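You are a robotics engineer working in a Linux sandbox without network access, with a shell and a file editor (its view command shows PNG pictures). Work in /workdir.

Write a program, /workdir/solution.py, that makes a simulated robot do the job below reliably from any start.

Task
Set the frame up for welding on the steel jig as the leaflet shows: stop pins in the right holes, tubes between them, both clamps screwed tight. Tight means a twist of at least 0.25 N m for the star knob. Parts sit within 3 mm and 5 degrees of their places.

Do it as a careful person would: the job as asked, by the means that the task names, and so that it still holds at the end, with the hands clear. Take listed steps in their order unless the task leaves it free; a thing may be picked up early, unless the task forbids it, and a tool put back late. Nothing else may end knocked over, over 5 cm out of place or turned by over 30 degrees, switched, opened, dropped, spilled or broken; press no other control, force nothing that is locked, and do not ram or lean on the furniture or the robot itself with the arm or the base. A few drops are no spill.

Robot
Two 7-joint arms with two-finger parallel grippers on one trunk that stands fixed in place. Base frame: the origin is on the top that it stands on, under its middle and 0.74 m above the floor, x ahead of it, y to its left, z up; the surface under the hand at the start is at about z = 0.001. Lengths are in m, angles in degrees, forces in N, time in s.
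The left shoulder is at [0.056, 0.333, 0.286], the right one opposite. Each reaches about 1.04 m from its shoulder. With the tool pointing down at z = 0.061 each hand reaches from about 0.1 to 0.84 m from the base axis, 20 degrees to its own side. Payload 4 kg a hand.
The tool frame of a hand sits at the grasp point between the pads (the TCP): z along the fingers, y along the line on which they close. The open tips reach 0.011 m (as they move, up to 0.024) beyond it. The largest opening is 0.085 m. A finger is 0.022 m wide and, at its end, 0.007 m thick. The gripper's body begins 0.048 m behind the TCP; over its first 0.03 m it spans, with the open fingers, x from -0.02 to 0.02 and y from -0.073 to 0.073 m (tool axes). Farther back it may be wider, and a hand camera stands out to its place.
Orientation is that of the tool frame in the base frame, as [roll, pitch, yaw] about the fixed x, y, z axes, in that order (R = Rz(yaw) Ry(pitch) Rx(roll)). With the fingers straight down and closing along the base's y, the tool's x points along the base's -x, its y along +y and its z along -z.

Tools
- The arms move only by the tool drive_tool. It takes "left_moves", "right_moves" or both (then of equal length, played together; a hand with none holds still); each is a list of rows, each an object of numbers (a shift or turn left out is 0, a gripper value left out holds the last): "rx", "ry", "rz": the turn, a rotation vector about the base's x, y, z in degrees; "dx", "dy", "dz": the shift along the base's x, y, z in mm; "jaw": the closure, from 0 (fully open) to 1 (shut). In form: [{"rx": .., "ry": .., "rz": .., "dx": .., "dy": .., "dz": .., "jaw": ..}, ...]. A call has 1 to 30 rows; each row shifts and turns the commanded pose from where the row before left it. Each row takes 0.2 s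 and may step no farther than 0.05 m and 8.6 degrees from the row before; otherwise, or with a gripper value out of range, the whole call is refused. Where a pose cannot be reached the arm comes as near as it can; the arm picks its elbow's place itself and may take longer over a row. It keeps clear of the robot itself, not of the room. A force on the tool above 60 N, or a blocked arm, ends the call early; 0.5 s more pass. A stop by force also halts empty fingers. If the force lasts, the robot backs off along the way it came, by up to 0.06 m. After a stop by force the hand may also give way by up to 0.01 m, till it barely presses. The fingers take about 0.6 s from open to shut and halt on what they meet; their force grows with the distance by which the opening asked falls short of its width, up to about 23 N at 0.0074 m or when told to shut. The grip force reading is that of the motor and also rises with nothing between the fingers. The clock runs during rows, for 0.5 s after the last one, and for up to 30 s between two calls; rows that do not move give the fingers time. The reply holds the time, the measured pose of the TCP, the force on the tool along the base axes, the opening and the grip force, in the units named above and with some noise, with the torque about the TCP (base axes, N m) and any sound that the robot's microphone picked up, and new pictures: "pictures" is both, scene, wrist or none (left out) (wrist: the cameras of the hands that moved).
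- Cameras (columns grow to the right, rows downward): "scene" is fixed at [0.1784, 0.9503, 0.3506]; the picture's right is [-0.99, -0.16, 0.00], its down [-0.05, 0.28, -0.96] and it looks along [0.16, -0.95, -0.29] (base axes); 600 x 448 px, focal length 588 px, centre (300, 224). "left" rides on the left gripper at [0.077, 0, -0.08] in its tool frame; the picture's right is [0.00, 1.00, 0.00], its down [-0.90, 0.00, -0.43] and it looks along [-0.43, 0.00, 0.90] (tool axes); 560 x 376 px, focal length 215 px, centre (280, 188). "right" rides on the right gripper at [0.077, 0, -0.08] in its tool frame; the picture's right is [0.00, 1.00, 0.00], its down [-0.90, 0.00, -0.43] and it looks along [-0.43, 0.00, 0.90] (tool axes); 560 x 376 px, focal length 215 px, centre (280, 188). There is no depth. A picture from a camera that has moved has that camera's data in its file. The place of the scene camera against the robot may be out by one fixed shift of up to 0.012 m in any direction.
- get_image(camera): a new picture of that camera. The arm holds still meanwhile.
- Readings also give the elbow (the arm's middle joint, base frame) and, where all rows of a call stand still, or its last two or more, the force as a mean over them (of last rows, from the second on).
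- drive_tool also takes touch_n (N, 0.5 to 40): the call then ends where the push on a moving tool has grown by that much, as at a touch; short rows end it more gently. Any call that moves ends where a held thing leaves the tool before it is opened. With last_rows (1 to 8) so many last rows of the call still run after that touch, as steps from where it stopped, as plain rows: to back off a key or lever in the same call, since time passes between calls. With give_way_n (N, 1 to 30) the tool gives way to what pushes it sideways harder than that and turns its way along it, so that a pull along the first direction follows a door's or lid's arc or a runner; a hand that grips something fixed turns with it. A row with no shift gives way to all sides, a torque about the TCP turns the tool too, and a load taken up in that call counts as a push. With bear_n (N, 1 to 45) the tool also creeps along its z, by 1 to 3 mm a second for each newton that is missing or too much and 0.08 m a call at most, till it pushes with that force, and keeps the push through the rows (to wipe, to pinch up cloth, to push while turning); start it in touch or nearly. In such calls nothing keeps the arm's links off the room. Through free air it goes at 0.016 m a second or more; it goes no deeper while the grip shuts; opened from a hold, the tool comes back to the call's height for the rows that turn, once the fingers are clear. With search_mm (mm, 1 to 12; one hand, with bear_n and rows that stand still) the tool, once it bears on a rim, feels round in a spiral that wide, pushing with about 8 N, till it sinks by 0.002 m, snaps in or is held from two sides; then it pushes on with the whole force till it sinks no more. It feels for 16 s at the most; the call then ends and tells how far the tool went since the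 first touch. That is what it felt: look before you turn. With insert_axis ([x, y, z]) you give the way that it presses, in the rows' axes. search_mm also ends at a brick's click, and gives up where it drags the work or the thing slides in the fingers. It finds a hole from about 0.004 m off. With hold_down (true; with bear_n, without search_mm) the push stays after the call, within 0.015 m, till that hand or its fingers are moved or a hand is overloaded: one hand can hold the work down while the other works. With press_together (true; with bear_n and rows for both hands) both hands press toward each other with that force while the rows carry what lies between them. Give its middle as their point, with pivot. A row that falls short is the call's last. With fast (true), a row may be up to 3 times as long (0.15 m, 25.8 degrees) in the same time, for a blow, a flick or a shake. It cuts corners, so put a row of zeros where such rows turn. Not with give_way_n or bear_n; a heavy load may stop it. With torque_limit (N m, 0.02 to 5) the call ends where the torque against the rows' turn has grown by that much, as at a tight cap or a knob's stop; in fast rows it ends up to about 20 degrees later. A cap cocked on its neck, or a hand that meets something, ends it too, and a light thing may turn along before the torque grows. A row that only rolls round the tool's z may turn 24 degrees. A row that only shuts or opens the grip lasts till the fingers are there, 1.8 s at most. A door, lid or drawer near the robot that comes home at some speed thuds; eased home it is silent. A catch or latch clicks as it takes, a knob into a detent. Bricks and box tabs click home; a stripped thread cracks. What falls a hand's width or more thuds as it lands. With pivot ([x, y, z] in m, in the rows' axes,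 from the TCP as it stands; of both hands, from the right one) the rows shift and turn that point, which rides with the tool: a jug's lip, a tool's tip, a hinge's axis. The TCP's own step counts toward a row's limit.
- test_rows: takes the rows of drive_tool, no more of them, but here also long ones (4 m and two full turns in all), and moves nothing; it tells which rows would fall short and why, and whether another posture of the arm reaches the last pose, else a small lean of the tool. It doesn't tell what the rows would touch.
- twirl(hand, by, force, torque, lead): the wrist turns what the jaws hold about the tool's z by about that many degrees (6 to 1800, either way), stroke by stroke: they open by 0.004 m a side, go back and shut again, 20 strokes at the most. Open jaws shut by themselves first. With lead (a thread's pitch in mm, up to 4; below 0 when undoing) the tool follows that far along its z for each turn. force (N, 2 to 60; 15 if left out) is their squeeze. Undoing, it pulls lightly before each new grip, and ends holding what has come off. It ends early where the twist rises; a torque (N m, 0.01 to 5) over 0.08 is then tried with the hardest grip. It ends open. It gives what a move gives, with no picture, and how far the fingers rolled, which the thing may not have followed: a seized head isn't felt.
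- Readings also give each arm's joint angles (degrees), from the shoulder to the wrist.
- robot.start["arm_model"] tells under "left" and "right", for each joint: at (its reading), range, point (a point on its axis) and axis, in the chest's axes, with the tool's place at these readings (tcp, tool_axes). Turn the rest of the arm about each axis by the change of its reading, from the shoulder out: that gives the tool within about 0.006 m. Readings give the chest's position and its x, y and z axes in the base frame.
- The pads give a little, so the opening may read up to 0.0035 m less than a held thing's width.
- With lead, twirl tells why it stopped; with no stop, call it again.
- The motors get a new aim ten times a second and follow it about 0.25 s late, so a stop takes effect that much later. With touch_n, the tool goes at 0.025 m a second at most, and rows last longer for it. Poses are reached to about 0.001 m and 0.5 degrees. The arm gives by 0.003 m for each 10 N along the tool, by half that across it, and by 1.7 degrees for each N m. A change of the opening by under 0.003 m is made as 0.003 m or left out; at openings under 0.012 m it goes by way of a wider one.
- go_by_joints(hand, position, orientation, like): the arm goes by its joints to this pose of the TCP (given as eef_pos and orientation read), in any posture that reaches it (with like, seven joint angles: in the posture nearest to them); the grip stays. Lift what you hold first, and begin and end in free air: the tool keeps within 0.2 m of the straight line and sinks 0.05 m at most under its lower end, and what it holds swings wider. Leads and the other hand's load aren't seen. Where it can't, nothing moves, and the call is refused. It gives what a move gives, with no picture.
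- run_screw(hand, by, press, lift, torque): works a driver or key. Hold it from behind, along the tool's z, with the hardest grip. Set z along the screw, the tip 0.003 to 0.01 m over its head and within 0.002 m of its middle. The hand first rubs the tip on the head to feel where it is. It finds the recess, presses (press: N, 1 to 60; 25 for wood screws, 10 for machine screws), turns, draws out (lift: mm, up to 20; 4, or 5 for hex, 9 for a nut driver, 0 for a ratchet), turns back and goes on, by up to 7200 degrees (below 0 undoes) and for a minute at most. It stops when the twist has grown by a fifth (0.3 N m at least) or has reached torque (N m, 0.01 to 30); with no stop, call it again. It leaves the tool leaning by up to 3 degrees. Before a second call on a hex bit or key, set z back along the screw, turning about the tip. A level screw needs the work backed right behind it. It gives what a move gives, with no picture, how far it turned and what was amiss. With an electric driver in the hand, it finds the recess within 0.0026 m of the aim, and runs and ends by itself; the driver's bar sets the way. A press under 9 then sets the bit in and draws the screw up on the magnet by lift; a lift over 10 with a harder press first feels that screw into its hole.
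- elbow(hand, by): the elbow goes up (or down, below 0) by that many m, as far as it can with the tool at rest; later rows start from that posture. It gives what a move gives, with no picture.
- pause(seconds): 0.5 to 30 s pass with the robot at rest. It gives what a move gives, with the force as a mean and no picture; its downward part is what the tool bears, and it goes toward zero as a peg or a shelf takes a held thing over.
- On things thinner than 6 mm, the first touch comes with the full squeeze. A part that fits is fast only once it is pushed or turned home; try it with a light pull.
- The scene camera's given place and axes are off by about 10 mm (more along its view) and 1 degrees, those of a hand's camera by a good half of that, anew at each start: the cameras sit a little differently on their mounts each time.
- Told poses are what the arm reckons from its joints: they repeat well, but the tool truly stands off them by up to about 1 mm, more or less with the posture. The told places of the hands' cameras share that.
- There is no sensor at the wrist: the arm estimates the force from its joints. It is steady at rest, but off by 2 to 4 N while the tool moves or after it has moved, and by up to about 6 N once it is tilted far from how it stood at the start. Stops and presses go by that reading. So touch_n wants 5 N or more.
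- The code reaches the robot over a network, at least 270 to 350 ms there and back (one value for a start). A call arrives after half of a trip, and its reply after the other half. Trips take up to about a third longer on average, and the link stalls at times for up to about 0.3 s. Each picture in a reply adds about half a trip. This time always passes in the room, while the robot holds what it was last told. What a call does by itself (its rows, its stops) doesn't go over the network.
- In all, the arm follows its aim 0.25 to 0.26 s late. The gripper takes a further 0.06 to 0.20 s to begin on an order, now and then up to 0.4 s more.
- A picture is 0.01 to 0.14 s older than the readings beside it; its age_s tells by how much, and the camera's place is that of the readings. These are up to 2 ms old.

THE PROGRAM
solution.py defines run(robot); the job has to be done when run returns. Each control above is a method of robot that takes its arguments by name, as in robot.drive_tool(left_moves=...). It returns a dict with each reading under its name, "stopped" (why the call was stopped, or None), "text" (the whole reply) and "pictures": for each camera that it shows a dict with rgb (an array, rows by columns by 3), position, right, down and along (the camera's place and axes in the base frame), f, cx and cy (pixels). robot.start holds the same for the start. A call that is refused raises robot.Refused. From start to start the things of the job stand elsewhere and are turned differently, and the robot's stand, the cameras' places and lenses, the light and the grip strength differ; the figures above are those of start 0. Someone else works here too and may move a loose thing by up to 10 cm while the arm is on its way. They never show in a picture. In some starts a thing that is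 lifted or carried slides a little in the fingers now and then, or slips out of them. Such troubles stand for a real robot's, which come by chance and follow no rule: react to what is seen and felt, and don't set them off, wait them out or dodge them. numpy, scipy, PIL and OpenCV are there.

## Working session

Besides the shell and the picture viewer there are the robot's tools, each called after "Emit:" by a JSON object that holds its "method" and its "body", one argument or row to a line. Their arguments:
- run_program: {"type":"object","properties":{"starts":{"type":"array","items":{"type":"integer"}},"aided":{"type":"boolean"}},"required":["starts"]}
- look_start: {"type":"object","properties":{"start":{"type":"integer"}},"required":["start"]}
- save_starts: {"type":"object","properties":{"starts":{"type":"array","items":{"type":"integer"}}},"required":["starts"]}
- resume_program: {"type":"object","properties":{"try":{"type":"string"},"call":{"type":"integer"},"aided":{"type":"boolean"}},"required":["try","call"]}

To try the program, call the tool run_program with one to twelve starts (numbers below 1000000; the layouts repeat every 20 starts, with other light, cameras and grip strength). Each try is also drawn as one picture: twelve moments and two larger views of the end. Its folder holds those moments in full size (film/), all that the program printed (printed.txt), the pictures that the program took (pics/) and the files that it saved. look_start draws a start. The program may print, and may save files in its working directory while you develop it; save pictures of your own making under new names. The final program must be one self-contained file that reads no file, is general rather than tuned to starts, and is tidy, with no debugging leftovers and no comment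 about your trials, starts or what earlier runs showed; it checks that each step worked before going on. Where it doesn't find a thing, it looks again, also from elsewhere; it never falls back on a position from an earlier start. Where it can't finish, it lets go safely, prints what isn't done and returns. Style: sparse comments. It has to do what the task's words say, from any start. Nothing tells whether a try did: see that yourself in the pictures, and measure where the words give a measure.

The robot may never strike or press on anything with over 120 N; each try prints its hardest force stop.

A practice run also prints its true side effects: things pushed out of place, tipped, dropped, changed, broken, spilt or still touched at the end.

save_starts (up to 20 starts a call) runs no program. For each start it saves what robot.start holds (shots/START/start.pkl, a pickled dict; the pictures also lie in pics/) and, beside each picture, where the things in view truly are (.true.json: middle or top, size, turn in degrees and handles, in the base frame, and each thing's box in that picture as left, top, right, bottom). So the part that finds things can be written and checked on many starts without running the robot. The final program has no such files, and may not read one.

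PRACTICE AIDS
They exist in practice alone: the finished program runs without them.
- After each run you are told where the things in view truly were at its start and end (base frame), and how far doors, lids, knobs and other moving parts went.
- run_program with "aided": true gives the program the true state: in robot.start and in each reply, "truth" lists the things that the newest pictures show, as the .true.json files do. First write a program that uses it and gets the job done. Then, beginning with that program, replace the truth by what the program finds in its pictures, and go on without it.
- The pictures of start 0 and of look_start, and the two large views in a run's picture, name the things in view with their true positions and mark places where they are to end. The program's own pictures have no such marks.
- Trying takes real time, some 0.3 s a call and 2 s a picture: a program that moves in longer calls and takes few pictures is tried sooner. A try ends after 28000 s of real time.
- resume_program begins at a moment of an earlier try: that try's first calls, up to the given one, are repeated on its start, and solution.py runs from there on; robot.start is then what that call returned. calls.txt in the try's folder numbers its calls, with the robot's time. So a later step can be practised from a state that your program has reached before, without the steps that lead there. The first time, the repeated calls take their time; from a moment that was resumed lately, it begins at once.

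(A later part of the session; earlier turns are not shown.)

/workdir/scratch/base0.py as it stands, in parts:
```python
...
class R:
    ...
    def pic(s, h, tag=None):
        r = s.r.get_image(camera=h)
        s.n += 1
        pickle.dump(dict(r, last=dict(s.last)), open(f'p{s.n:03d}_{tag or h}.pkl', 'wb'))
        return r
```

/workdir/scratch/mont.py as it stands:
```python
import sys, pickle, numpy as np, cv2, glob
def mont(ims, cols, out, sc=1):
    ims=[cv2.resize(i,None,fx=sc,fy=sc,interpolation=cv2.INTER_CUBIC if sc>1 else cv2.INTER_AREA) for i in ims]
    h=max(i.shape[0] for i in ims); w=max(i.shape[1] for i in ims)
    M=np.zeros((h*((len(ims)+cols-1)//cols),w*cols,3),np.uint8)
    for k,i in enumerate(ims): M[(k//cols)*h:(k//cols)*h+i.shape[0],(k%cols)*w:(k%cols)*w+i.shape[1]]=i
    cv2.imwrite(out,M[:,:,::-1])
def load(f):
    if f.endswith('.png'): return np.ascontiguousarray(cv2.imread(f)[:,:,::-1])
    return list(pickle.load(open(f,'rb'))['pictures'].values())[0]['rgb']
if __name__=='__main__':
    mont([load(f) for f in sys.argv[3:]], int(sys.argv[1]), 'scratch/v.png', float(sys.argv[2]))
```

View /workdir/scratch/v.png

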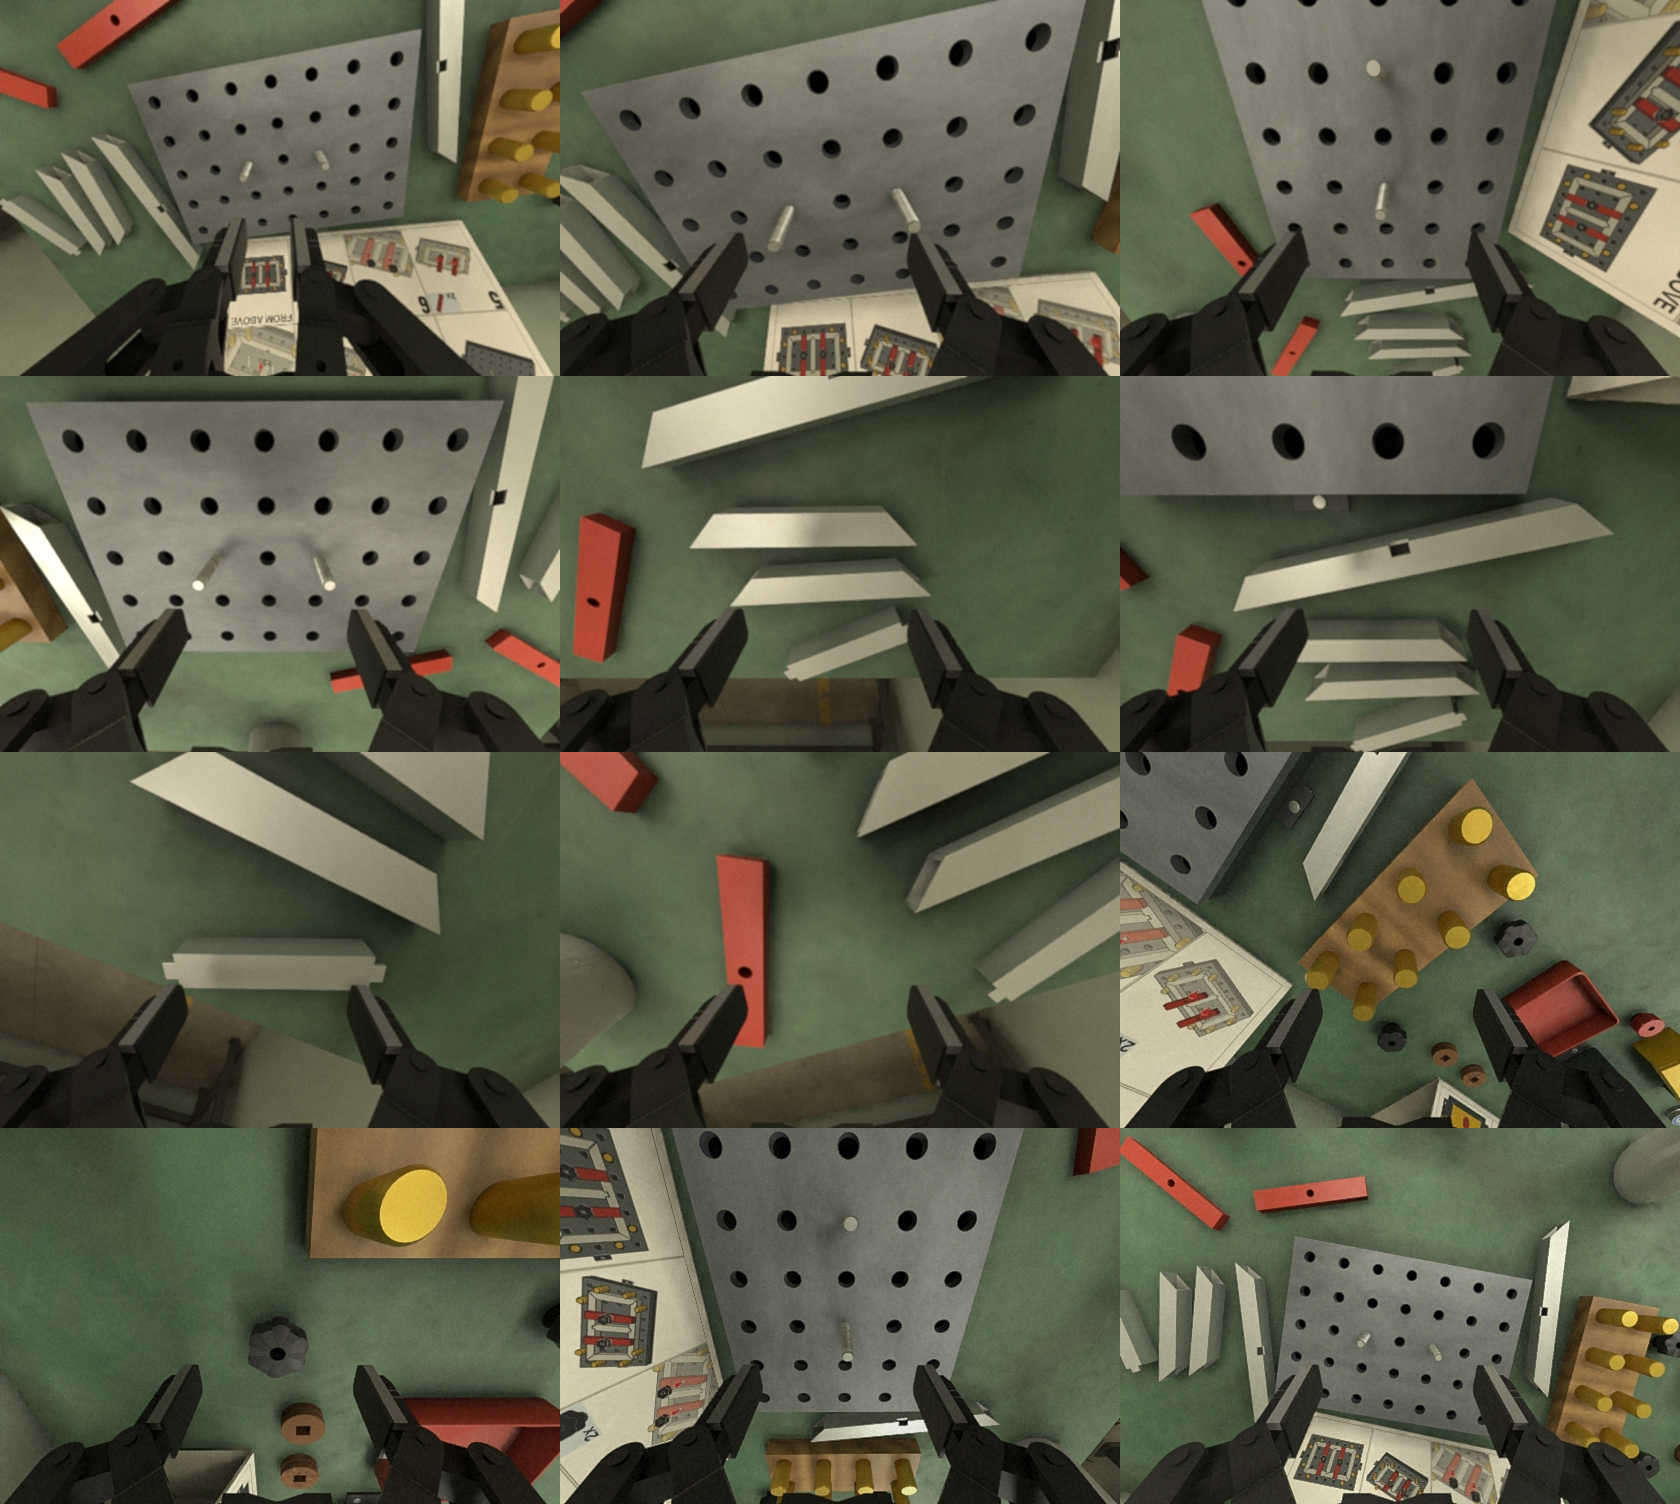

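```bash
cd /workdir; cat > scratch/cal0.py <<'E'
import pickle, glob, numpy as np, cv2, sys
from scipy.spatial.transform import Rotation as Rot
from scipy.optimize import least_squares
from scipy import ndimage as ndi
for s in range(20):
    d=pickle.load(open(f'shots/{s}/start.pkl','rb'))
    if s<4:
      for h in ('left','right'):
        p=d['pictures'][h]; q=Rot.from_euler('xyz',d[h+'_orientation'],degrees=True)
        print(s,h,np.round(q.inv().apply(p['position']-d[h+'_eef_pos']),4),np.round(q.inv().apply(p['along']),3),p['cx'],p['cy'],p['rgb'].shape)
class Cam:
    def __init__(s,p,corr=None):
        s.pic=p; s.rgb=p['rgb']; R=np.array([p['right'],p['down'],p['along']]).T
        u,_,vt=np.linalg.svd(R); R=u@vt
        s.R0=R; s.p0=np.array(p['position']); s.set(np.zeros(10) if corr is None else corr)
    def set(s,c):
        s.R=s.R0@Rot.from_rotvec(c[3:6]).as_matrix(); s.p=s.p0+s.R0@c[:3]; s.f=s.pic['f']*(1+c[6]); s.k=c[7]; s.c=np.array([s.pic['cx']-0.5+c[8],s.pic['cy']-0.5+c[9]])
    def proj(s,P):
        q=(P-s.p)@s.R; x=q[...,:2]/np.maximum(q[...,2:],1e-3); x=x*(1+s.k*(x**2).sum(-1,keepdims=True)); return x*s.f+s.c
    def hit(s,uv,z):
        x=(uv-s.c)/s.f; x0=x
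        for _ in range(5): x=x0/(1+s.k*(x**2).sum(-1,keepdims=True))
        d=np.concatenate([x,np.ones(x.shape[:-1]+(1,))],-1)@s.R.T
        return s.p+d*((z-s.p[2])/d[...,2:])
def sample(img,uv): return ndi.map_coordinates(img,[uv[...,1],uv[...,0]],order=1,mode='nearest')
G=np.array([(i*.05,j*.05) for i in range(-2,3) for j in range(-3,4) if not(i==0 and abs(j)==1)])
def holes(jig):
    c,s=np.cos(jig[3]),np.sin(jig[3]); return np.c_[G@np.array([[c,s],[-s,c]])+jig[:2],np.full(len(G),jig[2])]
A=np.arange(24)*np.pi/12; U=np.c_[np.cos(A),np.sin(A),0*A]
def measure(cam,P,span):
    g=cam.rgb.astype(np.float32).mean(2)
    c=P.copy()
    for it in range(3):
        r=np.arange(0.002,0.0161,0.0002)
        uv=cam.proj(c+U[:,None]*r[None,:,None])
        if uv.min()<1 or uv[...,0].max()>558 or uv[...,1].max()>374: return
        I=sample(g,uv); plate=np.median(I[:,-10:])
        if np.std(I[:,-10:])>0.12*plate or plate<35 or np.percentile(I[:,:10],30)>0.6*plate: return
        D=ndi.gaussian_filter1d(I,2,axis=1,order=1)/np.maximum(plate,1)
        # outermost crossing between local inner level and plate
        pts=[]
        for k in range(24):
            pl=I[k,-8:].mean(); below=np.nonzero(I[k]<0.8*pl)[0]
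            if not len(below): continue
            j=below[-1]; lo=max(j-8,1); hi=min(j+6,len(r)-2); m=lo+np.argmax(D[k,lo:hi+1])
            a,b,e=D[k,m-1:m+2]; off=0.5*(a-e)/(a-2*b+e) if a-2*b+e<0 else 0
            pts.append(c+U[k]*(r[m]+np.clip(off,-1,1)*0.0002))
        if len(pts)<18: return
        pts=np.array(pts)
        f=least_squares(lambda x:(np.hypot(*(pts[:,:2]-x[:2]).T)-x[2])*1000,[*c[:2],0.008],loss='soft_l1',f_scale=0.2)
        c=np.r_[f.x[:2],P[2]]
    if np.std(f.fun)>0.5: return
    return cam.proj(c),f.x[2],np.std(f.fun)
if __name__=='__main__':
  for h,sl in (('right',slice(0,9)),('left',slice(9,18))):
    fs=sorted(glob.glob('runs/004_start0/p*cal.pkl'))[sl]
    cams=[Cam(pickle.load(open(f,'rb'))['pictures'][h]) for f in fs]
    jig=np.array([0.385,0,0.035,0]); corr=np.zeros(10)
    for it in range(4):
        obs=[]
        for ci,c in enumerate(cams):
            c.set(corr); g=cv2.GaussianBlur(c.rgb.astype(np.float32).mean(2),(0,0),1.5)
            for k,P in enumerate(holes(jig)):
                P=P.copy()
                if it==0:
                    o=np.stack(np.meshgrid(np.arange(-20,21),np.arange(-20,21),[0]),-1).reshape(-1,3)*.001
                    P=P+o[np.argmin(sample(g,c.proj(P+o)))]
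                m=measure(c,P,0)
                if m: obs.append((ci,k,*m[0],m[1],m[2]))
        obs=np.array(obs)
        def res(x,free):
            cc=np.zeros(10); cc[:free]=x[4:4+free]; H=holes(x[:4]); out=[]
            for ci,c in enumerate(cams):
                c.set(cc); o=obs[obs[:,0]==ci]
                out.append((c.hit(o[:,2:4],x[2])-H[o[:,1].astype(int)])[:,:2].ravel()*1000)
            return np.concatenate(out)
        for free in ((6,) if it<3 else (6,8,10)):
            f=least_squares(res,np.r_[jig,corr[:free]],args=(free,),loss='soft_l1',f_scale=0.5,x_scale='jac')
            print(h,free,len(obs),'jig',np.round(f.x[:4]*[1000,1000,1000,57.3],2),'t',np.round(f.x[4:7]*1000,2),'r',np.round(np.degrees(f.x[7:10]),2),np.round(f.x[10:],4),'rms',np.round(f.fun.std(),3),'rad',np.median(obs[:,4]).round(5))
            if it==3:
                r=f.fun.reshape(-1,2)
                print('  per view',[(tuple(r[obs[:,0]==ci].mean(0).round(2).tolist()),round(float(r[obs[:,0]==ci].std(0).mean()),2)) for ci in range(9)])
        jig=f.x[:4]; corr=np.zeros(10); corr[:free]=f.x[4:]
E
python3 scratch/cal0.py
```

```text
0 left [ 0.0771  0.0001 -0.0798] [-0.431  0.002  0.902] 280.0 188.0 (376, 560, 3)
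0 right [ 0.0761 -0.0002 -0.0804] [-0.431  0.001  0.902] 280.0 188.0 (376, 560, 3)
1 left [ 0.0773  0.0001 -0.0797] [-0.431 -0.     0.902] 280.0 188.0 (376, 560, 3)
1 right [ 0.0763  0.0001 -0.0806] [-0.431 -0.001  0.902] 280.0 188.0 (376, 560, 3)
2 left [ 0.0772  0.0004 -0.0798] [-0.43  -0.     0.903] 280.0 188.0 (376, 560, 3)
2 right [ 0.0766 -0.0007 -0.0804] [-0.429  0.001  0.903] 280.0 188.0 (376, 560, 3)
3 left [ 0.0765  0.0002 -0.0797] [-0.43  -0.002  0.903] 280.0 188.0 (376, 560, 3)
3 right [ 0.0769 -0.0004 -0.0804] [-0.431 -0.002  0.902] 280.0 188.0 (376, 560, 3)
right 6 240 jig [3.8191e+02 5.0300e+00 3.5780e+01 5.0000e-02] t [ 7.43 -0.01  2.38] r [ 0.08 -0.36 -0.09] [] rms 0.178 rad 0.00733
right 6 240 jig [3.8191e+02 5.0300e+00 3.5780e+01 5.0000e-02] t [ 7.43 -0.01  2.38] r [ 0.08 -0.36 -0.09] [] rms 0.178 rad 0.00724
right 6 240 jig [3.8191e+02 5.0300e+00 3.5780e+01 5.0000e-02] t [ 7.43 -0.01  2.38] r [ 0.08 -0.36 -0.09] [] rms 0.178 rad 0.00724
right 6 240 jig [3.8191e+02 5.0300e+00 3.5780e+01 5.0000e-02] t [ 7.43 -0.01  2.38] r [ 0.08 -0.36 -0.09] [] rms 0.178 rad 0.00724
  per view [((0.14, 0.19), 0.17), ((0.01, -0.02), 0.17), ((-0.09, -0.22), 0.08), ((-0.02, -0.04), 0.13), ((-0.13, 0.04), 0.16), ((0.13, 0.08), 0.14), ((-0.01, -0.2), 0.1), ((-0.11, -0.02), 0.08), ((0.01, 0.11), 0.11)]
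right 8 240 jig [3.8191e+02 5.0300e+00 3.5790e+01 5.0000e-02] t [ 7.45 -0.    1.86] r [ 0.08 -0.36 -0.09] [0.0019 0.0005] rms 0.175 rad 0.00724
  per view [((0.15, 0.19), 0.16), ((0.01, -0.03), 0.15), ((-0.11, -0.21), 0.09), ((-0.02, -0.02), 0.13), ((-0.13, 0.03), 0.16), ((0.12, 0.08), 0.15), ((0.0, -0.2), 0.1), ((-0.11, -0.03), 0.08), ((0.02, 0.12), 0.11)]
right 10 240 jig [3.8191e+02 5.0300e+00 3.5830e+01 5.0000e-02] t [7.45 0.07 1.79] r [ 0.01 -0.36 -0.09] [ 2.100e-03 -1.000e-04  9.200e-03  3.139e-01] rms 0.173 rad 0.00724
  per view [((0.13, 0.19), 0.15), ((0.01, -0.03), 0.16), ((-0.09, -0.2), 0.09), ((-0.02, -0.03), 0.12), ((-0.13, 0.03), 0.16), ((0.14, 0.08), 0.16), ((-0.0, -0.19), 0.1), ((-0.12, -0.02), 0.07), ((0.02, 0.11), 0.1)]
left 6 241 jig [3.8226e+02 4.6200e+00 3.4370e+01 7.0000e-02] t [-0.12 -4.45 -3.04] r [-0.34  0.41 -0.15] [] rms 0.214 rad 0.00771
left 6 244 jig [3.8226e+02 4.6100e+00 3.4370e+01 7.0000e-02] t [-0.11 -4.45 -3.03] r [-0.34  0.41 -0.16] [] rms 0.213 rad 0.00777
left 6 244 jig [3.8226e+02 4.6100e+00 3.4370e+01 7.0000e-02] t [-0.11 -4.45 -3.03] r [-0.34  0.41 -0.16] [] rms 0.213 rad 0.00777
left 6 244 jig [3.8226e+02 4.6100e+00 3.4370e+01 7.0000e-02] t [-0.11 -4.45 -3.03] r [-0.34  0.41 -0.16] [] rms 0.213 rad 0.00777
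  per view [((0.13, -0.04), 0.17), ((-0.02, 0.12), 0.13), ((-0.24, -0.25), 0.11), ((-0.19, -0.04), 0.09), ((0.2, 0.14), 0.12), ((0.15, 0.02), 0.15), ((-0.36, -0.07), 0.16), ((-0.02, 0.01), 0.14), ((0.2, 0.08), 0.14)]
left 8 244 jig [3.8226e+02 4.6100e+00 3.4390e+01 7.0000e-02] t [-0.11 -4.43 -3.35] r [-0.34  0.41 -0.16] [0.0009 0.0009] rms 0.213 rad 0.00777
  per view [((0.13, -0.04), 0.16), ((-0.02, 0.11), 0.13), ((-0.25, -0.25), 0.12), ((-0.19, -0.05), 0.09), ((0.21, 0.14), 0.11), ((0.15, 0.02), 0.15), ((-0.36, -0.07), 0.15), ((-0.02, 0.02), 0.14), ((0.2, 0.08), 0.14)]
left 10 244 jig [3.8226e+02 4.6100e+00 3.4400e+01 7.0000e-02] t [-0.09 -4.4  -3.36] r [-0.36  0.42 -0.15] [0.0009 0.0005 0.0627 0.1177] rms 0.213 rad 0.00777
  per view [((0.12, -0.04), 0.16), ((-0.02, 0.11), 0.13), ((-0.24, -0.24), 0.12), ((-0.2, -0.04), 0.09), ((0.21, 0.14), 0.11), ((0.15, 0.03), 0.16), ((-0.36, -0.08), 0.15), ((-0.02, 0.01), 0.14), ((0.2, 0.08), 0.15)]
```

```bash
cd /workdir; cat > scratch/geo.py <<'E'
import sys; sys.path.insert(0,'scratch')
import io, contextlib
with contextlib.redirect_stdout(io.StringIO()): from cal0 import *
from mont import mont
C={'right':np.r_[7.43e-3,-0.01e-3,2.38e-3,np.radians([.08,-.36,-.09]),0,0,0,0],'left':np.r_[-.11e-3,-4.45e-3,-3.03e-3,np.radians([-.34,.41,-.16]),0,0,0,0]}
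def cam(n):
    d=pickle.load(open(glob.glob(f'runs/004_start0/p{n:03d}*')[0],'rb')); h=list(d['pictures'])[0]
    q=Rot.from_euler('xyz',d['last'][h+'_orientation'],degrees=True); p=d['pictures'][h]
    if n%3==0: print(n,h,np.round(q.inv().apply(p['position']-d['last'][h+'_eef_pos'])*1000,1))
    return Cam(p,C[h])
for n in range(1,29): cam(n)
def rect(c,ctr,z,yaw,w,h,res):
    a=np.radians(yaw); u,v=np.meshgrid((np.arange(w)-w/2)*res,-(np.arange(h)-h/2)*res)
    P=np.stack([ctr[0]+u*np.cos(a)-v*np.sin(a),ctr[1]+u*np.sin(a)+v*np.cos(a),z+0*u],-1)
    uv=c.proj(P).astype(np.float32); im=cv2.remap(c.rgb,uv[...,0],uv[...,1],cv2.INTER_CUBIC)
    im=(255*(im/255.)**0.7).astype(np.uint8)
    st=int(round(0.005/res))
    for i in range(w//2%st,w,st): im[:6,i]=(255,255,0); im[h//2%st::st,i]=(255,0,0)
    return im
ims=[rect(cam(16),(.442,-.425),.025,28,800,250,.0002),rect(cam(15),(.438,-.215),.025,13,800,250,.0002),
     np.hstack([rect(cam(19),(.518,.448),.027,0,400,250,.0002),rect(cam(17),(.21,-.37),.015,-120,400,250,.0002)]),
     np.hstack([rect(cam(n),(.382,.055),.095,0,200,250,.0002) for n in (6,7,10,11)])]
mont(ims,2,'scratch/v.png')
# stud tops
for n in (6,10):
    c=cam(n); print(n,c.p)
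def tri(obs):
    A=np.zeros((3,3));b=np.zeros(3)
    for c,uv in obs:
        d=c.hit(np.array(uv,float),0)-c.p; d/=np.linalg.norm(d); M=np.eye(3)-np.outer(d,d); A+=M;b+=M@c.p
    return np.linalg.solve(A,b)
print(tri([(cam(6),(913-560,227)),(cam(7),(1373-1120,68)),(cam(10),(197,584-376))]))
E
python3 scratch/geo.py
```

```text
3 right [ 76.2  -0.1 -80.4]
6 right [ 76.7  -0.5 -80.2]
9 right [ 77.5   0.2 -80.1]
12 right [ 77.2  -0.6 -79.7]
15 right [ 75.8   0.4 -80.8]
18 left [ 76.8   0.4 -80. ]
21 left [ 76.8   0.2 -79.3]
24 left [ 77.2   0.1 -79.3]
27 left [ 77.2  -0.2 -79.7]
15 right [ 75.8   0.4 -80.8]
6 right [ 76.7  -0.5 -80.2]
6 right [ 76.7  -0.5 -80.2]
6 [0.28700344 0.02143242 0.20843387]
10 [ 0.46619057 -0.00862843  0.22813922]
6 right [ 76.7  -0.5 -80.2]
[0.38201852 0.05495089 0.08666868]
```

View /workdir/scratch/v.png

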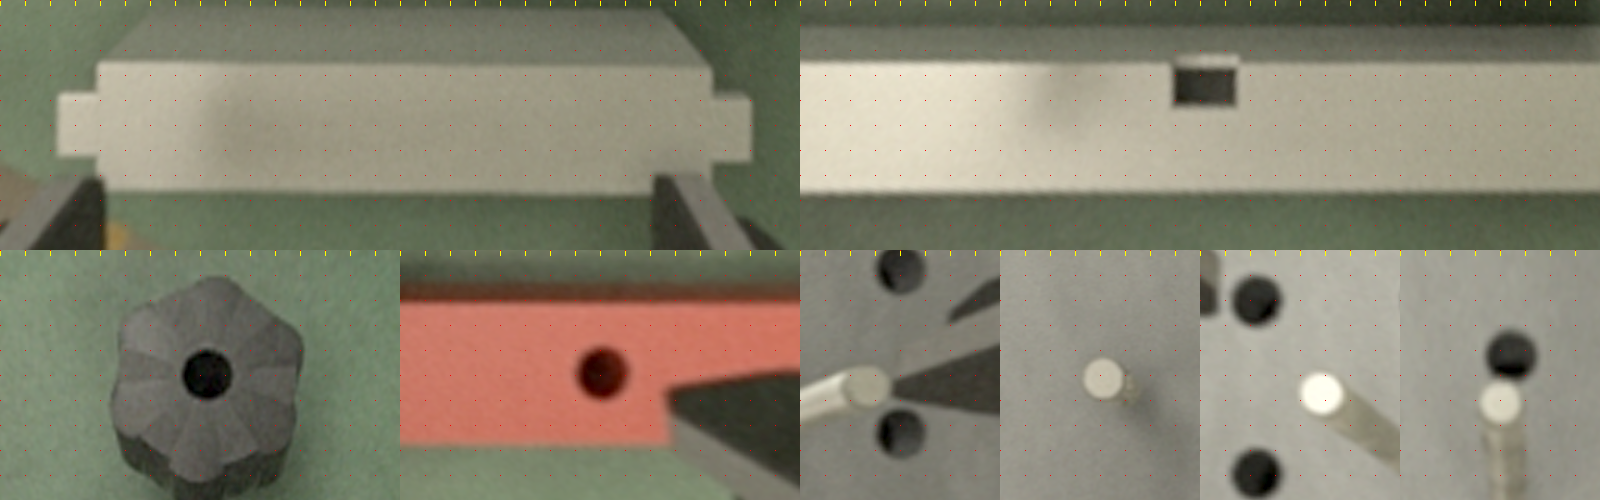

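```bash
cd /workdir
cat > scratch/base1.py <<'E'
import numpy as np, pickle
from scipy.spatial.transform import Rotation as Rot

def down(yaw, lean=0.0):
    return Rot.from_euler('z', yaw, degrees=True) * Rot.from_euler('y', -lean, degrees=True) * Rot.from_euler('xyz', [180, 0, 180], degrees=True)
N = [0]
class Arm:
    def __init__(s, robot, h):
        s.r = robot; s.h = h; s.last = robot.start; s.sync()
    def meas(s):
        return np.array(s.last[s.h+'_eef_pos']), Rot.from_euler('xyz', s.last[s.h+'_orientation'], degrees=True)
    def sync(s): s.p, s.q = s.meas()
    def show(s, tag):
        L = s.last; h = s.h; p, q = s.meas()
        extra = [l for l in L['text'].split('\n') if not l.startswith(('left_', 'right_', 'chest', 'clock', 'right joints', 'left joints'))]
        print(tag, h, L[h+'_eef_pos'], 'err', np.round((p-s.p)*1000, 1), np.round((q*s.q.inv()).as_rotvec(degrees=True), 1), 'F', L[h+'_wrist_force'], 'T', L[h+'_torque'], 'gap', L[h+'_finger_gap'], L[h+'_grasp_force'], 't', L['clock'], extra or '')
    def go(s, p, q=None, step=0.04, gap=None, rest=0, tag='go', **kw):
        p = np.array(p, float); q = q or s.q
        d = (p-s.p)*1000; rv = (q*s.q.inv()).as_rotvec(degrees=True)
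        n = int(max(1, np.ceil(np.linalg.norm(d)/1000/step), np.ceil(np.linalg.norm(rv)/8)))
        row = dict(zip(('dx', 'dy', 'dz', 'rx', 'ry', 'rz'), (np.r_[d, rv]/n).tolist()))
        if gap is not None: row['jaw'] = 1-gap/0.085
        rows = [dict(row) for _ in range(n)] + [{} for _ in range(rest)]
        s.p, s.q = p, q
        while rows:
            s.last = s.r.drive_tool(**{s.h+'_moves': rows[:30]}, **kw); rows = rows[30:]
            if s.last['stopped']: break
        if tag: s.show(tag)
        if s.last['stopped'] or 'bear_n' in kw: s.sync()
    def by(s, d, **kw): s.go(s.p+d, **kw)
    def jaw(s, gap):
        s.last = s.r.drive_tool(**{s.h+'_moves': [{'jaw': 1-gap/0.085}]}); s.show('jaw')
    def pic(s, tag):
        r = s.r.get_image(camera=s.h); N[0] += 1
        pickle.dump(dict(r, last=dict(s.last)), open(f'p{N[0]:03d}_{tag}.pkl', 'wb'))
E
cat scratch/base1.py > solution.py; cat >> solution.py <<'E'

def run(robot):
    R, L = Arm(robot, 'right'), Arm(robot, 'left')
    J = np.array([0.382, 0.005, 0])
    for p, yaw, lean in [((0.36, 0, 0.25), -10, 0), ((0.36, 0, 0.25), -10, -20), ((0.36, -0.1, 0.12), -10, 0), ((0.36, 0.1, 0.12), -10, 0), ((0.3, 0.1, 0.12), -90, 0),  ((0.39, -0.1, 0.12), -90, 0),
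                   ((0.36, -0.1, 0.15), -180, 0), ((0.36, 0.1, 0.15), -180, 0), ((0.39, 0.03, 0.15), -265, 0)]:
        R.go(p, down(yaw, lean)); R.by([0, 0, 0], rest=2, tag='rest'); R.pic('cal')
    R.go((0.39, 0.0, 0.25), down(-150))
    R.go((0.4, -0.4, 0.25), down(-90))
    # pins
    for src, dst, off in (((0.288, 0.306), (-0.1, 0.1), (0, 0)), ((0.35, 0.306), (-0.05, 0.15), (0.001, 0)), ((0.412, 0.306), (0.05, 0.15), (0, 0.002))):
        L.go((*src, 0.12), down(90), gap=0.045)
        L.go((*src, 0.055), rest=2); L.pic('pinpre'); L.jaw(0); L.by([0, 0, 0.04], step=0.01); L.by([0, 0, 0.05])
        t = J+[*dst, 0]+[*off, 0]
        L.go(t+[0, 0, 0.145]); L.go(t+[0, 0, 0.09], rest=2); L.pic('pinover')
        L.go(t+[0, 0, 0.062], step=0.004, touch_n=8)
        L.by([0, 0, 0], rest=2)
        if L.p[2] > 0.07:
            L.by([0, 0, 0], rest=2, bear_n=10, search_mm=4, tag='search')
        L.pic('pinin')
        L.jaw(0.04); L.by([0, 0, 0.08])
    # long tube left -> near side
    L.go((0.296, 0.225, 0.13), down(8), gap=0.04); L.go((0.296, 0.225, 0.026), rest=2); L.pic('tubepre'); L.jaw(0); L.by([0, 0, 0.11], step=0.02); L.pic('tubeup')
    t = J+[-0.0735, 0, 0]
    L.go(t+[0, 0, 0.136], down(90)); L.go(t+[0.002, 0, 0.09], rest=2); L.pic('tubeover')
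    L.go(t+[0.002, 0, 0.055], step=0.005, touch_n=8); L.pic('tubein')
    L.jaw(0.035); L.by([0, 0, 0.1]); L.pic('tubeleft')
    L.go((0.4, 0.4, 0.2))
    # long tube right -> far side
    R.go((0.438, -0.215, 0.13), down(13), gap=0.04); R.go((0.438, -0.215, 0.026), rest=2); R.jaw(0); R.by([0, 0, 0.11], step=0.02); R.pic('tubeup')
    t = J+[0.0735, 0, 0]
    R.go((0.38, -0.2, 0.136), down(13)); R.go(J+[0, 0, 0.136], down(13)); R.go(J+[0, 0, 0.136], down(-90)); R.pic('tubeturn')
    print(R.last['right_joint angles'])
E
```

```text
(no output)
```

Emit:
{"method": "run_program", "body": {
  "starts": [0]
}}

```text
start 0: the program ran to its end; ended at 169 s after 96 calls; force stops 0; side effects: fj long1 is still touched; picture: runs/005_start0/film.png
truly, at the start (base frame, m): stop pin middle [0.288, 0.364, 0.035], turned -90.0 degrees; stop pin middle [0.35, 0.364, 0.035], turned -90.0 degrees; stop pin middle [0.412, 0.364, 0.035], turned -90.0 degrees; stop pin middle [0.474, 0.364, 0.035], turned -90.0 degrees; stop pin middle [0.288, 0.306, 0.035], turned -90.0 degrees; stop pin middle [0.35, 0.306, 0.035], turned -90.0 degrees; stop pin middle [0.412, 0.306, 0.035], turned -90.0 degrees; stop pin middle [0.474, 0.306, 0.035], turned -90.0 degrees; long tube middle [0.296, 0.225, 0.013], turned -172.0 degrees; short tube middle [0.409, -0.299, 0.013], turned 1.0 degrees; long tube middle [0.438, -0.215, 0.013], turned 13.0 degrees; short tube middle [0.427, -0.349, 0.013], turned 3.0 degrees; cross tube middle [0.442, -0.425, 0.013], turned -62.0 degrees; clamp bar middle [0.187, -0.166, 0.008], turned 108.0 degrees; clamp bar middle [0.21, -0.37, 0.008], turned -120.0 degrees; star knob middle [0.518, 0.448, 0.014], turned 143.0 degrees
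truly, at the end (base frame, m): stop pin middle [0.288, 0.364, 0.035], turned -90.0 degrees; stop pin middle [0.35, 0.364, 0.035], turned -90.0 degrees; stop pin middle [0.412, 0.364, 0.035], turned -90.0 degrees; stop pin middle [0.474, 0.364, 0.035], turned -90.0 degrees; stop pin middle [0.281, 0.105, 0.044], turned -90.0 degrees; stop pin middle [0.331, 0.156, 0.044], turned -90.0 degrees; stop pin middle [0.435, 0.127, 0.047], turned 175.0 degrees; stop pin middle [0.474, 0.306, 0.035], turned -90.0 degrees; long tube middle [0.309, 0.007, 0.048], turned -90.0 degrees; short tube middle [0.409, -0.299, 0.013], turned 1.0 degrees; long tube middle [0.381, 0.003, 0.122], turned -90.0 degrees; short tube middle [0.427, -0.349, 0.013], turned 3.0 degrees; cross tube middle [0.442, -0.425, 0.013], turned -62.0 degrees; clamp bar middle [0.187, -0.166, 0.008], turned 108.0 degrees; clamp bar middle [0.21, -0.37, 0.008], turned -120.0 degrees; star knob middle [0.518, 0.448, 0.014], turned 143.0 degrees
.9  0.  -2.5] [ 0.5 -0.1 -0.2] F [-1.3, -0.9, 0.7] T [0.26, -0.19, 0.0] gap 0.04 0.1 t 130.4 
go left [0.2952, 0.2242, 0.0229] err [-0.8 -0.8 -3.1] [ 0.5  0.1 -0.1] F [0.4, -0.5, 0.6] T [0.1, 0.03, -0.17] gap 0.0405 0.1 t 132.3 
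jaw left [0.2954, 0.2234, 0.024] err [-0.6 -1.6 -2. ] [ 0.3 -0.1 -0.2] F [-0.2, -0.7, 3.6] T [-0.18, 0.07, -0.16] gap 0.0248 23.2 t 134.5 
go left [0.2951, 0.2247, 0.133] err [-0.9 -0.3 -3. ] [ 0.5  0.1 -0.1] F [-0.2, 0.9, -0.7] T [-0.08, -0.09, -0.01] gap 0.0248 23.0 t 136.7 
go left [0.3077, 0.0037, 0.1329] err [-0.8 -1.3 -3.1] [ 0.   0.4 -0.2] F [-0.4, 0.3, -1.7] T [0.01, 0.01, -0.08] gap 0.0248 22.6 t 140.4 
go left [0.3093, 0.0045, 0.0869] err [-1.2 -0.5 -3.1] [-0.1  0.4 -0.2] F [-0.7, 0.1, -1.5] T [-0.07, -0.19, 0.07] gap 0.0248 23.2 t 142.1 
go left [0.309, 0.0049, 0.0593] err [-1.5 -0.1  4.3] [ 0.   0.4 -0.3] F [-0.8, 1.0, 2.1] T [0.06, -0.13, 0.06] gap 0.0248 22.7 t 145.2 ["stopped in row 7 (left hand): the force on the tool changed by as much as was asked; the commanded pose now lies on the row's line, as far along as the tool got"]
jaw left [0.3093, 0.0047, 0.0592] err [ 0.3 -0.2 -0.1] [0.  0.  0.1] F [-0.3, 0.6, 1.7] T [0.05, -0.21, 0.06] gap 0.0348 0.2 t 147.1 
go left [0.3094, 0.0044, 0.1593] err [ 0.4 -0.5  0. ] [-0.2 -0.2  0.1] F [-0.1, -1.0, -0.8] T [0.11, -0.03, -0.06] gap 0.0348 0.1 t 148.6 
go left [0.4003, 0.3995, 0.1998] err [ 0.3 -0.5 -0.2] [-0.  -0.1  0.1] F [0.8, 0.1, -0.4] T [-0.03, 0.05, 0.04] gap 0.0348 0.0 t 152.4 
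go right [0.4371, -0.216, 0.1301] err [-0.9 -1.   0.1] [-0.1  0.3  0. ] F [1.8, 1.6, -1.2] T [-0.23, 0.33, 0.15] gap 0.0405 0.0 t 155.8 
go right [0.4367, -0.2158, 0.0267] err [-1.3 -0.8  0.7] [-0.   0.1 -0.3] F [2.3, 1.9, -0.7] T [-0.43, 0.29, 0.05] gap 0.0405 0.1 t 157.8 
jaw right [0.4369, -0.2158, 0.0269] err [-1.1 -0.8  0.9] [ 0.1  0.  -0.2] F [2.1, 2.0, -0.6] T [-0.4, 0.15, 0.06] gap 0.0248 23.4 t 159.0 
go right [0.437, -0.2164, 0.1362] err [-1.  -1.4  0.2] [-0.   0.1 -0.3] F [2.1, 1.1, -2.5] T [-0.2, 0.33, 0.04] gap 0.0248 23.5 t 161.1 
go right [0.3794, -0.2011, 0.1366] err [-0.6 -1.1  0.6] [-0.   0.1 -0.2] F [1.6, 3.6, -2.7] T [-0.55, 0.25, 0.07] gap 0.0248 22.2 t 163.1 
go right [0.3813, 0.0043, 0.1361] err [-0.7 -0.7  0.1] [-0.1 -0.  -0.3] F [2.3, 2.0, -1.8] T [-0.35, 0.29, 0.1] gap 0.0248 22.9 t 165.2 
go right [0.3814, 0.0048, 0.1372] err [-0.6 -0.2  1.2] [ 0.1 -0.1 -0.3] F [1.3, 1.3, -2.3] T [-0.14, 0.11, 0.02] gap 0.0248 23.1 t 168.7 
[49.2, 31.4, 4.7, 97.8, -3.1, 50.8, 46.5]
```

```bash
cd /workdir; d=$(ls -d runs/* | tail -1); cat $d/printed.txt | cut -c1-420 | head -64; python3 scratch/mont.py 3 1 $d/p010* $d/p011* $d/p012* $d/p018* $d/p019* $d/p020* $d/p021* $d/p022* $d/p023*
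```

```text
go right [0.3603, 0.0003, 0.25] err [0.3 0.3 0. ] [-0.2  0.  -0.1] F [2.8, 1.5, -0.8] T [-0.29, 0.46, 0.17] gap 0.0853 0.0 t 1.5 
rest right [0.3603, 0.0, 0.2503] err [0.3 0.  0.3] [-0.2  0.   0. ] F [2.7, 1.4, -0.5] T [-0.29, 0.44, 0.17] gap 0.0853 0.1 t 3.0 
go right [0.3603, 0.0003, 0.2513] err [0.3 0.3 1.3] [ 0.   0.1 -0.2] F [2.2, 1.0, -2.2] T [-0.16, 0.48, 0.12] gap 0.0853 0.1 t 5.1 
rest right [0.3603, -0.0007, 0.2505] err [ 0.3 -0.7  0.5] [ 0.   0.1 -0.3] F [2.5, 1.4, -2.0] T [-0.19, 0.52, 0.2] gap 0.0853 0.0 t 6.5 
go right [0.3601, -0.1005, 0.1212] err [ 0.1 -0.5  1.2] [ 0.3  0.  -0.1] F [2.1, 0.0, -2.4] T [-0.05, 0.44, 0.12] gap 0.0853 0.1 t 9.0 
rest right [0.3599, -0.1005, 0.121] err [-0.1 -0.5  1. ] [ 0.2 -0.  -0.2] F [2.1, 0.0, -2.2] T [-0.06, 0.43, 0.13] gap 0.0853 0.1 t 10.5 
go right [0.3599, 0.0998, 0.1194] err [-0.1 -0.2 -0.6] [-0.1  0.  -0.1] F [1.7, 1.7, -2.3] T [-0.34, 0.25, 0.13] gap 0.0853 0.0 t 13.1 
rest right [0.36, 0.0996, 0.12] err [ 0.  -0.4  0. ] [ 0.2 -0.  -0.1] F [1.7, 1.5, -2.0] T [-0.33, 0.26, 0.12] gap 0.0853 0.2 t 14.6 
go right [0.3001, 0.1003, 0.1203] err [0.1 0.3 0.3] [ 0.1 -0.  -0.1] F [1.5, 0.5, -0.3] T [-0.1, 0.28, 0.15] gap 0.0853 0.1 t 18.2 
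rest right [0.3002, 0.1002, 0.12] err [0.2 0.2 0. ] [0.1 0.  0.1] F [1.6, 0.3, -0.3] T [-0.07, 0.28, 0.15] gap 0.0853 0.1 t 19.7 
go right [0.3904, -0.1005, 0.1201] err [ 0.4 -0.5  0.1] [0.3 0.1 0.1] F [1.8, -0.2, -0.3] T [-0.13, 0.31, 0.05] gap 0.0853 0.0 t 22.3 
rest right [0.3903, -0.1001, 0.12] err [ 0.3 -0.1  0. ] [0.1 0.  0.1] F [1.3, 0.2, -0.5] T [-0.18, 0.23, 0.06] gap 0.0853 0.0 t 23.9 
go right [0.3605, -0.1004, 0.1503] err [ 0.5 -0.4  0.3] [ 0.3 -0.1 -0.1] F [1.9, 2.2, -1.2] T [-0.33, 0.3, 0.14] gap 0.0853 0.1 t 27.7 
rest right [0.3607, -0.1003, 0.1502] err [ 0.7 -0.3  0.2] [0.2 0.  0.1] F [2.0, 2.2, -1.3] T [-0.32, 0.32, 0.13] gap 0.0853 0.1 t 29.2 
go right [0.3595, 0.1005, 0.1495] err [-0.5  0.5 -0.5] [ 0.  -0.1  0. ] F [1.1, 1.0, -2.1] T [-0.24, 0.25, 0.17] gap 0.0853 0.1 t 31.9 
rest right [0.3596, 0.0998, 0.1498] err [-0.4 -0.2 -0.2] [ 0.1 -0.1 -0.1] F [1.0, 0.9, -2.0] T [-0.21, 0.25, 0.17] gap 0.0853 0.0 t 33.4 
go right [0.3901, 0.0292, 0.15] err [ 0.1 -0.8  0. ] [ 0.1 -0.2 -0. ] F [2.2, 0.9, -2.4] T [-0.14, 0.58, 0.18] gap 0.0853 0.0 t 37.1 
rest right [0.3897, 0.0297, 0.1503] err [-0.3 -0.3  0.3] [ 0.  -0.2  0.2] F [2.3, 1.2, -2.3] T [-0.18, 0.59, 0.2] gap 0.0853 0.1 t 38.5 
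go right [0.3899, -0.0008, 0.2512] err [-0.1 -0.8  1.2] [ 0.2  0.  -0.1] F [2.8, 2.3, -1.3] T [-0.37, 0.51, 0.01] gap 0.0853 0.0 t 43.1 
go right [0.3993, -0.401, 0.2502] err [-0.7 -1.   0.2] [ 0.1 -0.1 -0.2] F [2.0, 0.8, -2.0] T [-0.19, 0.38, 0.11] gap 0.0853 0.1 t 46.4 
go left [0.2879, 0.3056, 0.121] err [-0.1 -0.4  1. ] [ 0.3 -0.1 -0. ] F [0.3, 0.5, 0.1] T [0.08, 0.05, -0.09] gap 0.0452 0.1 t 49.8 
go left [0.2876, 0.3058, 0.0546] err [-0.4 -0.2 -0.4] [-0.  -0.  -0.1] F [-0.2, -0.5, 1.5] T [0.14, 0.0, -0.04] gap 0.0452 0.0 t 51.5 
jaw left [0.2879, 0.3059, 0.0547] err [-0.1 -0.1 -0.3] [-0.  -0.1 -0.1] F [0.5, -0.7, 1.6] T [0.15, 0.02, -0.05] gap 0.0248 22.5 t 53.6 
go left [0.288, 0.3062, 0.0949] err [ 0.   0.2 -0.1] [-0.  -0.1 -0.1] F [-1.2, 0.0, -2.7] T [-0.01, -0.1, 0.01] gap 0.0248 23.1 t 55.3 
go left [0.2873, 0.3054, 0.1448] err [-0.7 -0.6 -0.2] [ 0.1 -0.  -0.1] F [-1.2, -0.5, -1.1] T [0.1, -0.22, -0.03] gap 0.0248 22.7 t 56.7 
go left [0.2816, 0.1041, 0.1449] err [-0.4 -0.9 -0.1] [-0.  -0.  -0.1] F [1.0, 0.8, -0.9] T [0.0, 0.21, 0.0] gap 0.0248 22.8 t 58.9 
go left [0.2812, 0.1049, 0.0907] err [-0.8 -0.1  0.7] [-0.  -0.  -0.1] F [-0.8, 0.5, -1.0] T [0.03, -0.02, -0.02] gap 0.0248 23.1 t 60.7 
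go left [0.282, 0.1045, 0.0638] err [-0.  -0.5  1.8] [-0.  -0.  -0.1] F [-0.2, 0.2, -0.3] T [0.03, -0.01, -0.05] gap 0.0248 22.5 t 63.8 ["stopped in row 7 (left hand): the force on the tool changed by as much as was asked; the commanded pose now lies on the row's line, as far along as the tool got"]
go left [0.2818, 0.1045, 0.0637] err [-0.2  0.  -0.1] [0. 0. 0.] F [-0.3, 0.0, 0.0] T [0.07, 0.04, -0.05] gap 0.0248 22.6 t 65.3 
jaw left [0.2818, 0.1045, 0.0637] err [-0.2  0.  -0.1] [0. 0. 0.] F [-0.2, 0.0, 1.3] T [0.06, 0.04, -0.04] gap 0.0405 0.0 t 67.2 
go left [0.2816, 0.105, 0.1439] err [-0.4  0.5  0.1] [-0.1 -0.2  0. ] F [-0.9, -0.2, 0.0] T [0.03, -0.04, -0.18] gap 0.0405 0.1 t 68.5 
go left [0.3492, 0.3067, 0.1198] err [-0.8  0.7 -0.2] [-0.  -0.  -0.1] F [-1.4, -0.4, -0.8] T [0.1, -0.31, -0.02] gap 0.0452 0.1 t 70.9 
go left [0.3497, 0.3062, 0.055] err [-0.3  0.2  0. ] [-0.  -0.  -0.1] F [-0.5, -0.3, 0.1] T [0.05, 0.01, 0.06] gap 0.0452 0.1 t 72.6 
jaw left [0.3499, 0.3062, 0.0551] err [-0.1  0.2  0.1] [-0.  -0.2 -0.1] F [0.3, -0.7, 1.1] T [0.03, -0.11, 0.02] gap 0.0248 21.8 t 75.3 
go left [0.3494, 0.3066, 0.0949] err [-0.6  0.6 -0.1] [ 0.1 -0.   0. ] F [-0.7, 1.3, -2.0] T [-0.12, -0.06, -0.03] gap 0.0248 22.2 t 77.1 
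go left [0.3492, 0.3064, 0.1441] err [-0.8  0.4 -0.9] [ 0.1 -0.1 -0.1] F [-0.6, 0.7, -2.5] T [-0.07, -0.19, -0.04] gap 0.0248 23.2 t 78.4 
go left [0.3322, 0.1552, 0.1443] err [-0.8  0.2 -0.7] [ 0.1 -0.1 -0.1] F [0.1, 0.8, -0.5] T [-0.1, 0.11, 0.07] gap 0.0248 22.8 t 80.1 
go left [0.3323, 0.1555, 0.0893] err [-0.7  0.5 -0.7] [-0.  -0.  -0.1] F [-0.7, 0.3, -1.1] T [0.05, -0.1, 0.0] gap 0.0248 22.7 t 81.8 
go left [0.3321, 0.1551, 0.0645] err [-0.9  0.1  2.5] [-0.  -0.  -0.1] F [-0.2, 0.2, -0.3] T [-0.02, 0.04, 0.08] gap 0.0248 23.1 t 85.0 ["stopped in row 7 (left hand): the force on the tool changed by as much as was asked; the commanded pose now lies on the row's line, as far along as the tool got"]
go left [0.3322, 0.1551, 0.0642] err [ 0.1  0.  -0.3] [ 0.   0.1 -0. ] F [-2.2, -0.7, 1.2] T [-0.03, 0.16, 0.07] gap 0.0248 22.7 t 86.5 
jaw left [0.3333, 0.1553, 0.0639] err [ 1.2  0.2 -0.6] [ 0.   0.1 -0. ] F [-0.7, 0.1, 0.9] T [-0.01, -0.15, -0.01] gap 0.0405 0.0 t 88.5 
go left [0.3327, 0.1551, 0.1443] err [ 0.6  0.  -0.2] [-0.1  0.  -0. ] F [-0.3, -0.4, -0.6] T [0.08, -0.09, -0.07] gap 0.0405 0.0 t 89.9 
go left [0.4131, 0.3063, 0.119] err [ 1.1  0.3 -1. ] [ 0.   0.1 -0.1] F [-1.1, -0.7, 1.0] T [-0.02, -0.22, 0.04] gap 0.0452 0.0 t 92.0 
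go left [0.4122, 0.3061, 0.0541] err [ 0.2  0.1 -0.9] [ 0.   0.1 -0.1] F [-1.1, 0.8, 0.7] T [-0.07, -0.15, -0.01] gap 0.0452 0.2 t 93.7 
jaw left [0.4124, 0.306, 0.0542] err [ 0.4  0.  -0.8] [ 0.   0.1 -0.1] F [-0.1, 0.5, 2.1] T [-0.13, -0.14, 0.0] gap 0.0248 22.6 t 96.1 
go left [0.4128, 0.3059, 0.0945] err [ 0.8 -0.1 -0.5] [ 0.   0.1 -0.1] F [-0.1, -1.1, -2.7] T [0.28, -0.12, -0.13] gap 0.0248 23.2 t 97.8 
go left [0.4125, 0.3064, 0.1449] err [ 0.5  0.4 -0.1] [ 0.   0.1 -0.1] F [-0.4, 0.3, -2.0] T [-0.01, -0.12, 0.01] gap 0.0248 22.4 t 99.2 
go left [0.4329, 0.1569, 0.1445] err [ 0.9 -0.1 -0.5] [0.1 0.2 0. ] F [-0.1, 0.5, -1.6] T [-0.07, 0.05, -0.01] gap 0.0248 23.0 t 100.8 
go left [0.4327, 0.1574, 0.0897] err [ 0.7  0.4 -0.3] [ 0.   0.1 -0.1] F [0.0, 1.6, -1.0] T [-0.15, 0.08, 0.04] gap 0.0248 23.4 t 102.6 
go left [0.4335, 0.1569, 0.0837] err [ 1.5 -0.1 21.7] [ 0.   0.1 -0.1] F [-0.2, 0.4, -0.4] T [0.01, -0.03, 0.07] gap 0.0248 22.6 t 104.7 ["stopped in row 3 (left hand): the force on the tool changed by as much as was asked; the commanded pose now lies on the row's line, as far along as the tool got"]
go left [0.4327, 0.1576, 0.0838] err [-0.8  0.7  0.1] [0. 0. 0.] F [-0.3, 0.1, -0.3] T [-0.06, -0.13, 0.15] gap 0.0248 22.5 t 106.3 
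search left [0.4358, 0.1545, 0.0814] err [ 2.3 -2.4 -2.3] [ 0.  -0.4  1.5] F [0.5, 0.2, 3.9] T [0.03, -0.08, 0.03] gap 0.0248 23.0 t 123.6 ['the left tool went since the first touch: [0.003, -0.003, -0.0018]']
jaw left [0.4357, 0.1545, 0.0814] err [-0.1  0.   0. ] [-0.   0.3 -0. ] F [-0.9, -0.3, 0.1] T [0.06, 0.0, -0.03] gap 0.0405 0.0 t 126.0 
go left [0.4353, 0.1539, 0.1594] err [-0.5 -0.6 -2. ] [0. 0. 0.] F [-0.7, -0.4, 0.3] T [0.07, -0.15, -0.19] gap 0.0405 0.1 t 127.3 
go left [0.2951, 0.225, 0.1275] err [-0.9  0.  -2.5] [ 0.5 -0.1 -0.2] F [-1.3, -0.9, 0.7] T [0.26, -0.19, 0.0] gap 0.04 0.1 t 130.4 
go left [0.2952, 0.2242, 0.0229] err [-0.8 -0.8 -3.1] [ 0.5  0.1 -0.1] F [0.4, -0.5, 0.6] T [0.1, 0.03, -0.17] gap 0.0405 0.1 t 132.3 
jaw left [0.2954, 0.2234, 0.024] err [-0.6 -1.6 -2. ] [ 0.3 -0.1 -0.2] F [-0.2, -0.7, 3.6] T [-0.18, 0.07, -0.16] gap 0.0248 23.2 t 134.5 
go left [0.2951, 0.2247, 0.133] err [-0.9 -0.3 -3. ] [ 0.5  0.1 -0.1] F [-0.2, 0.9, -0.7] T [-0.08, -0.09, -0.01] gap 0.0248 23.0 t 136.7 
go left [0.3077, 0.0037, 0.1329] err [-0.8 -1.3 -3.1] [ 0.   0.4 -0.2] F [-0.4, 0.3, -1.7] T [0.01, 0.01, -0.08] gap 0.0248 22.6 t 140.4 
go left [0.3093, 0.0045, 0.0869] err [-1.2 -0.5 -3.1] [-0.1  0.4 -0.2] F [-0.7, 0.1, -1.5] T [-0.07, -0.19, 0.07] gap 0.0248 23.2 t 142.1 
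go left [0.309, 0.0049, 0.0593] err [-1.5 -0.1  4.3] [ 0.   0.4 -0.3] F [-0.8, 1.0, 2.1] T [0.06, -0.13, 0.06] gap 0.0248 22.7 t 145.2 ["stopped in row 7 (left hand): the force on the tool changed by as much as was asked; the commanded pose now lies on the row's line, as far along as the tool got"]
jaw left [0.3093, 0.0047, 0.0592] err [ 0.3 -0.2 -0.1] [0.  0.  0.1] F [-0.3, 0.6, 1.7] T [0.05, -0.21, 0.06] gap 0.0348 0.2 t 147.1 
go left [0.3094, 0.0044, 0.1593] err [ 0.4 -0.5  0. ] [-0.2 -0.2  0.1] F [-0.1, -1.0, -0.8] T [0.11, -0.03, -0.06] gap 0.0348 0.1 t 148.6 
go left [0.4003, 0.3995, 0.1998] err [ 0.3 -0.5 -0.2] [-0.  -0.1  0.1] F [0.8, 0.1, -0.4] T [-0.03, 0.05, 0.04] gap 0.0348 0.0 t 152.4 
```

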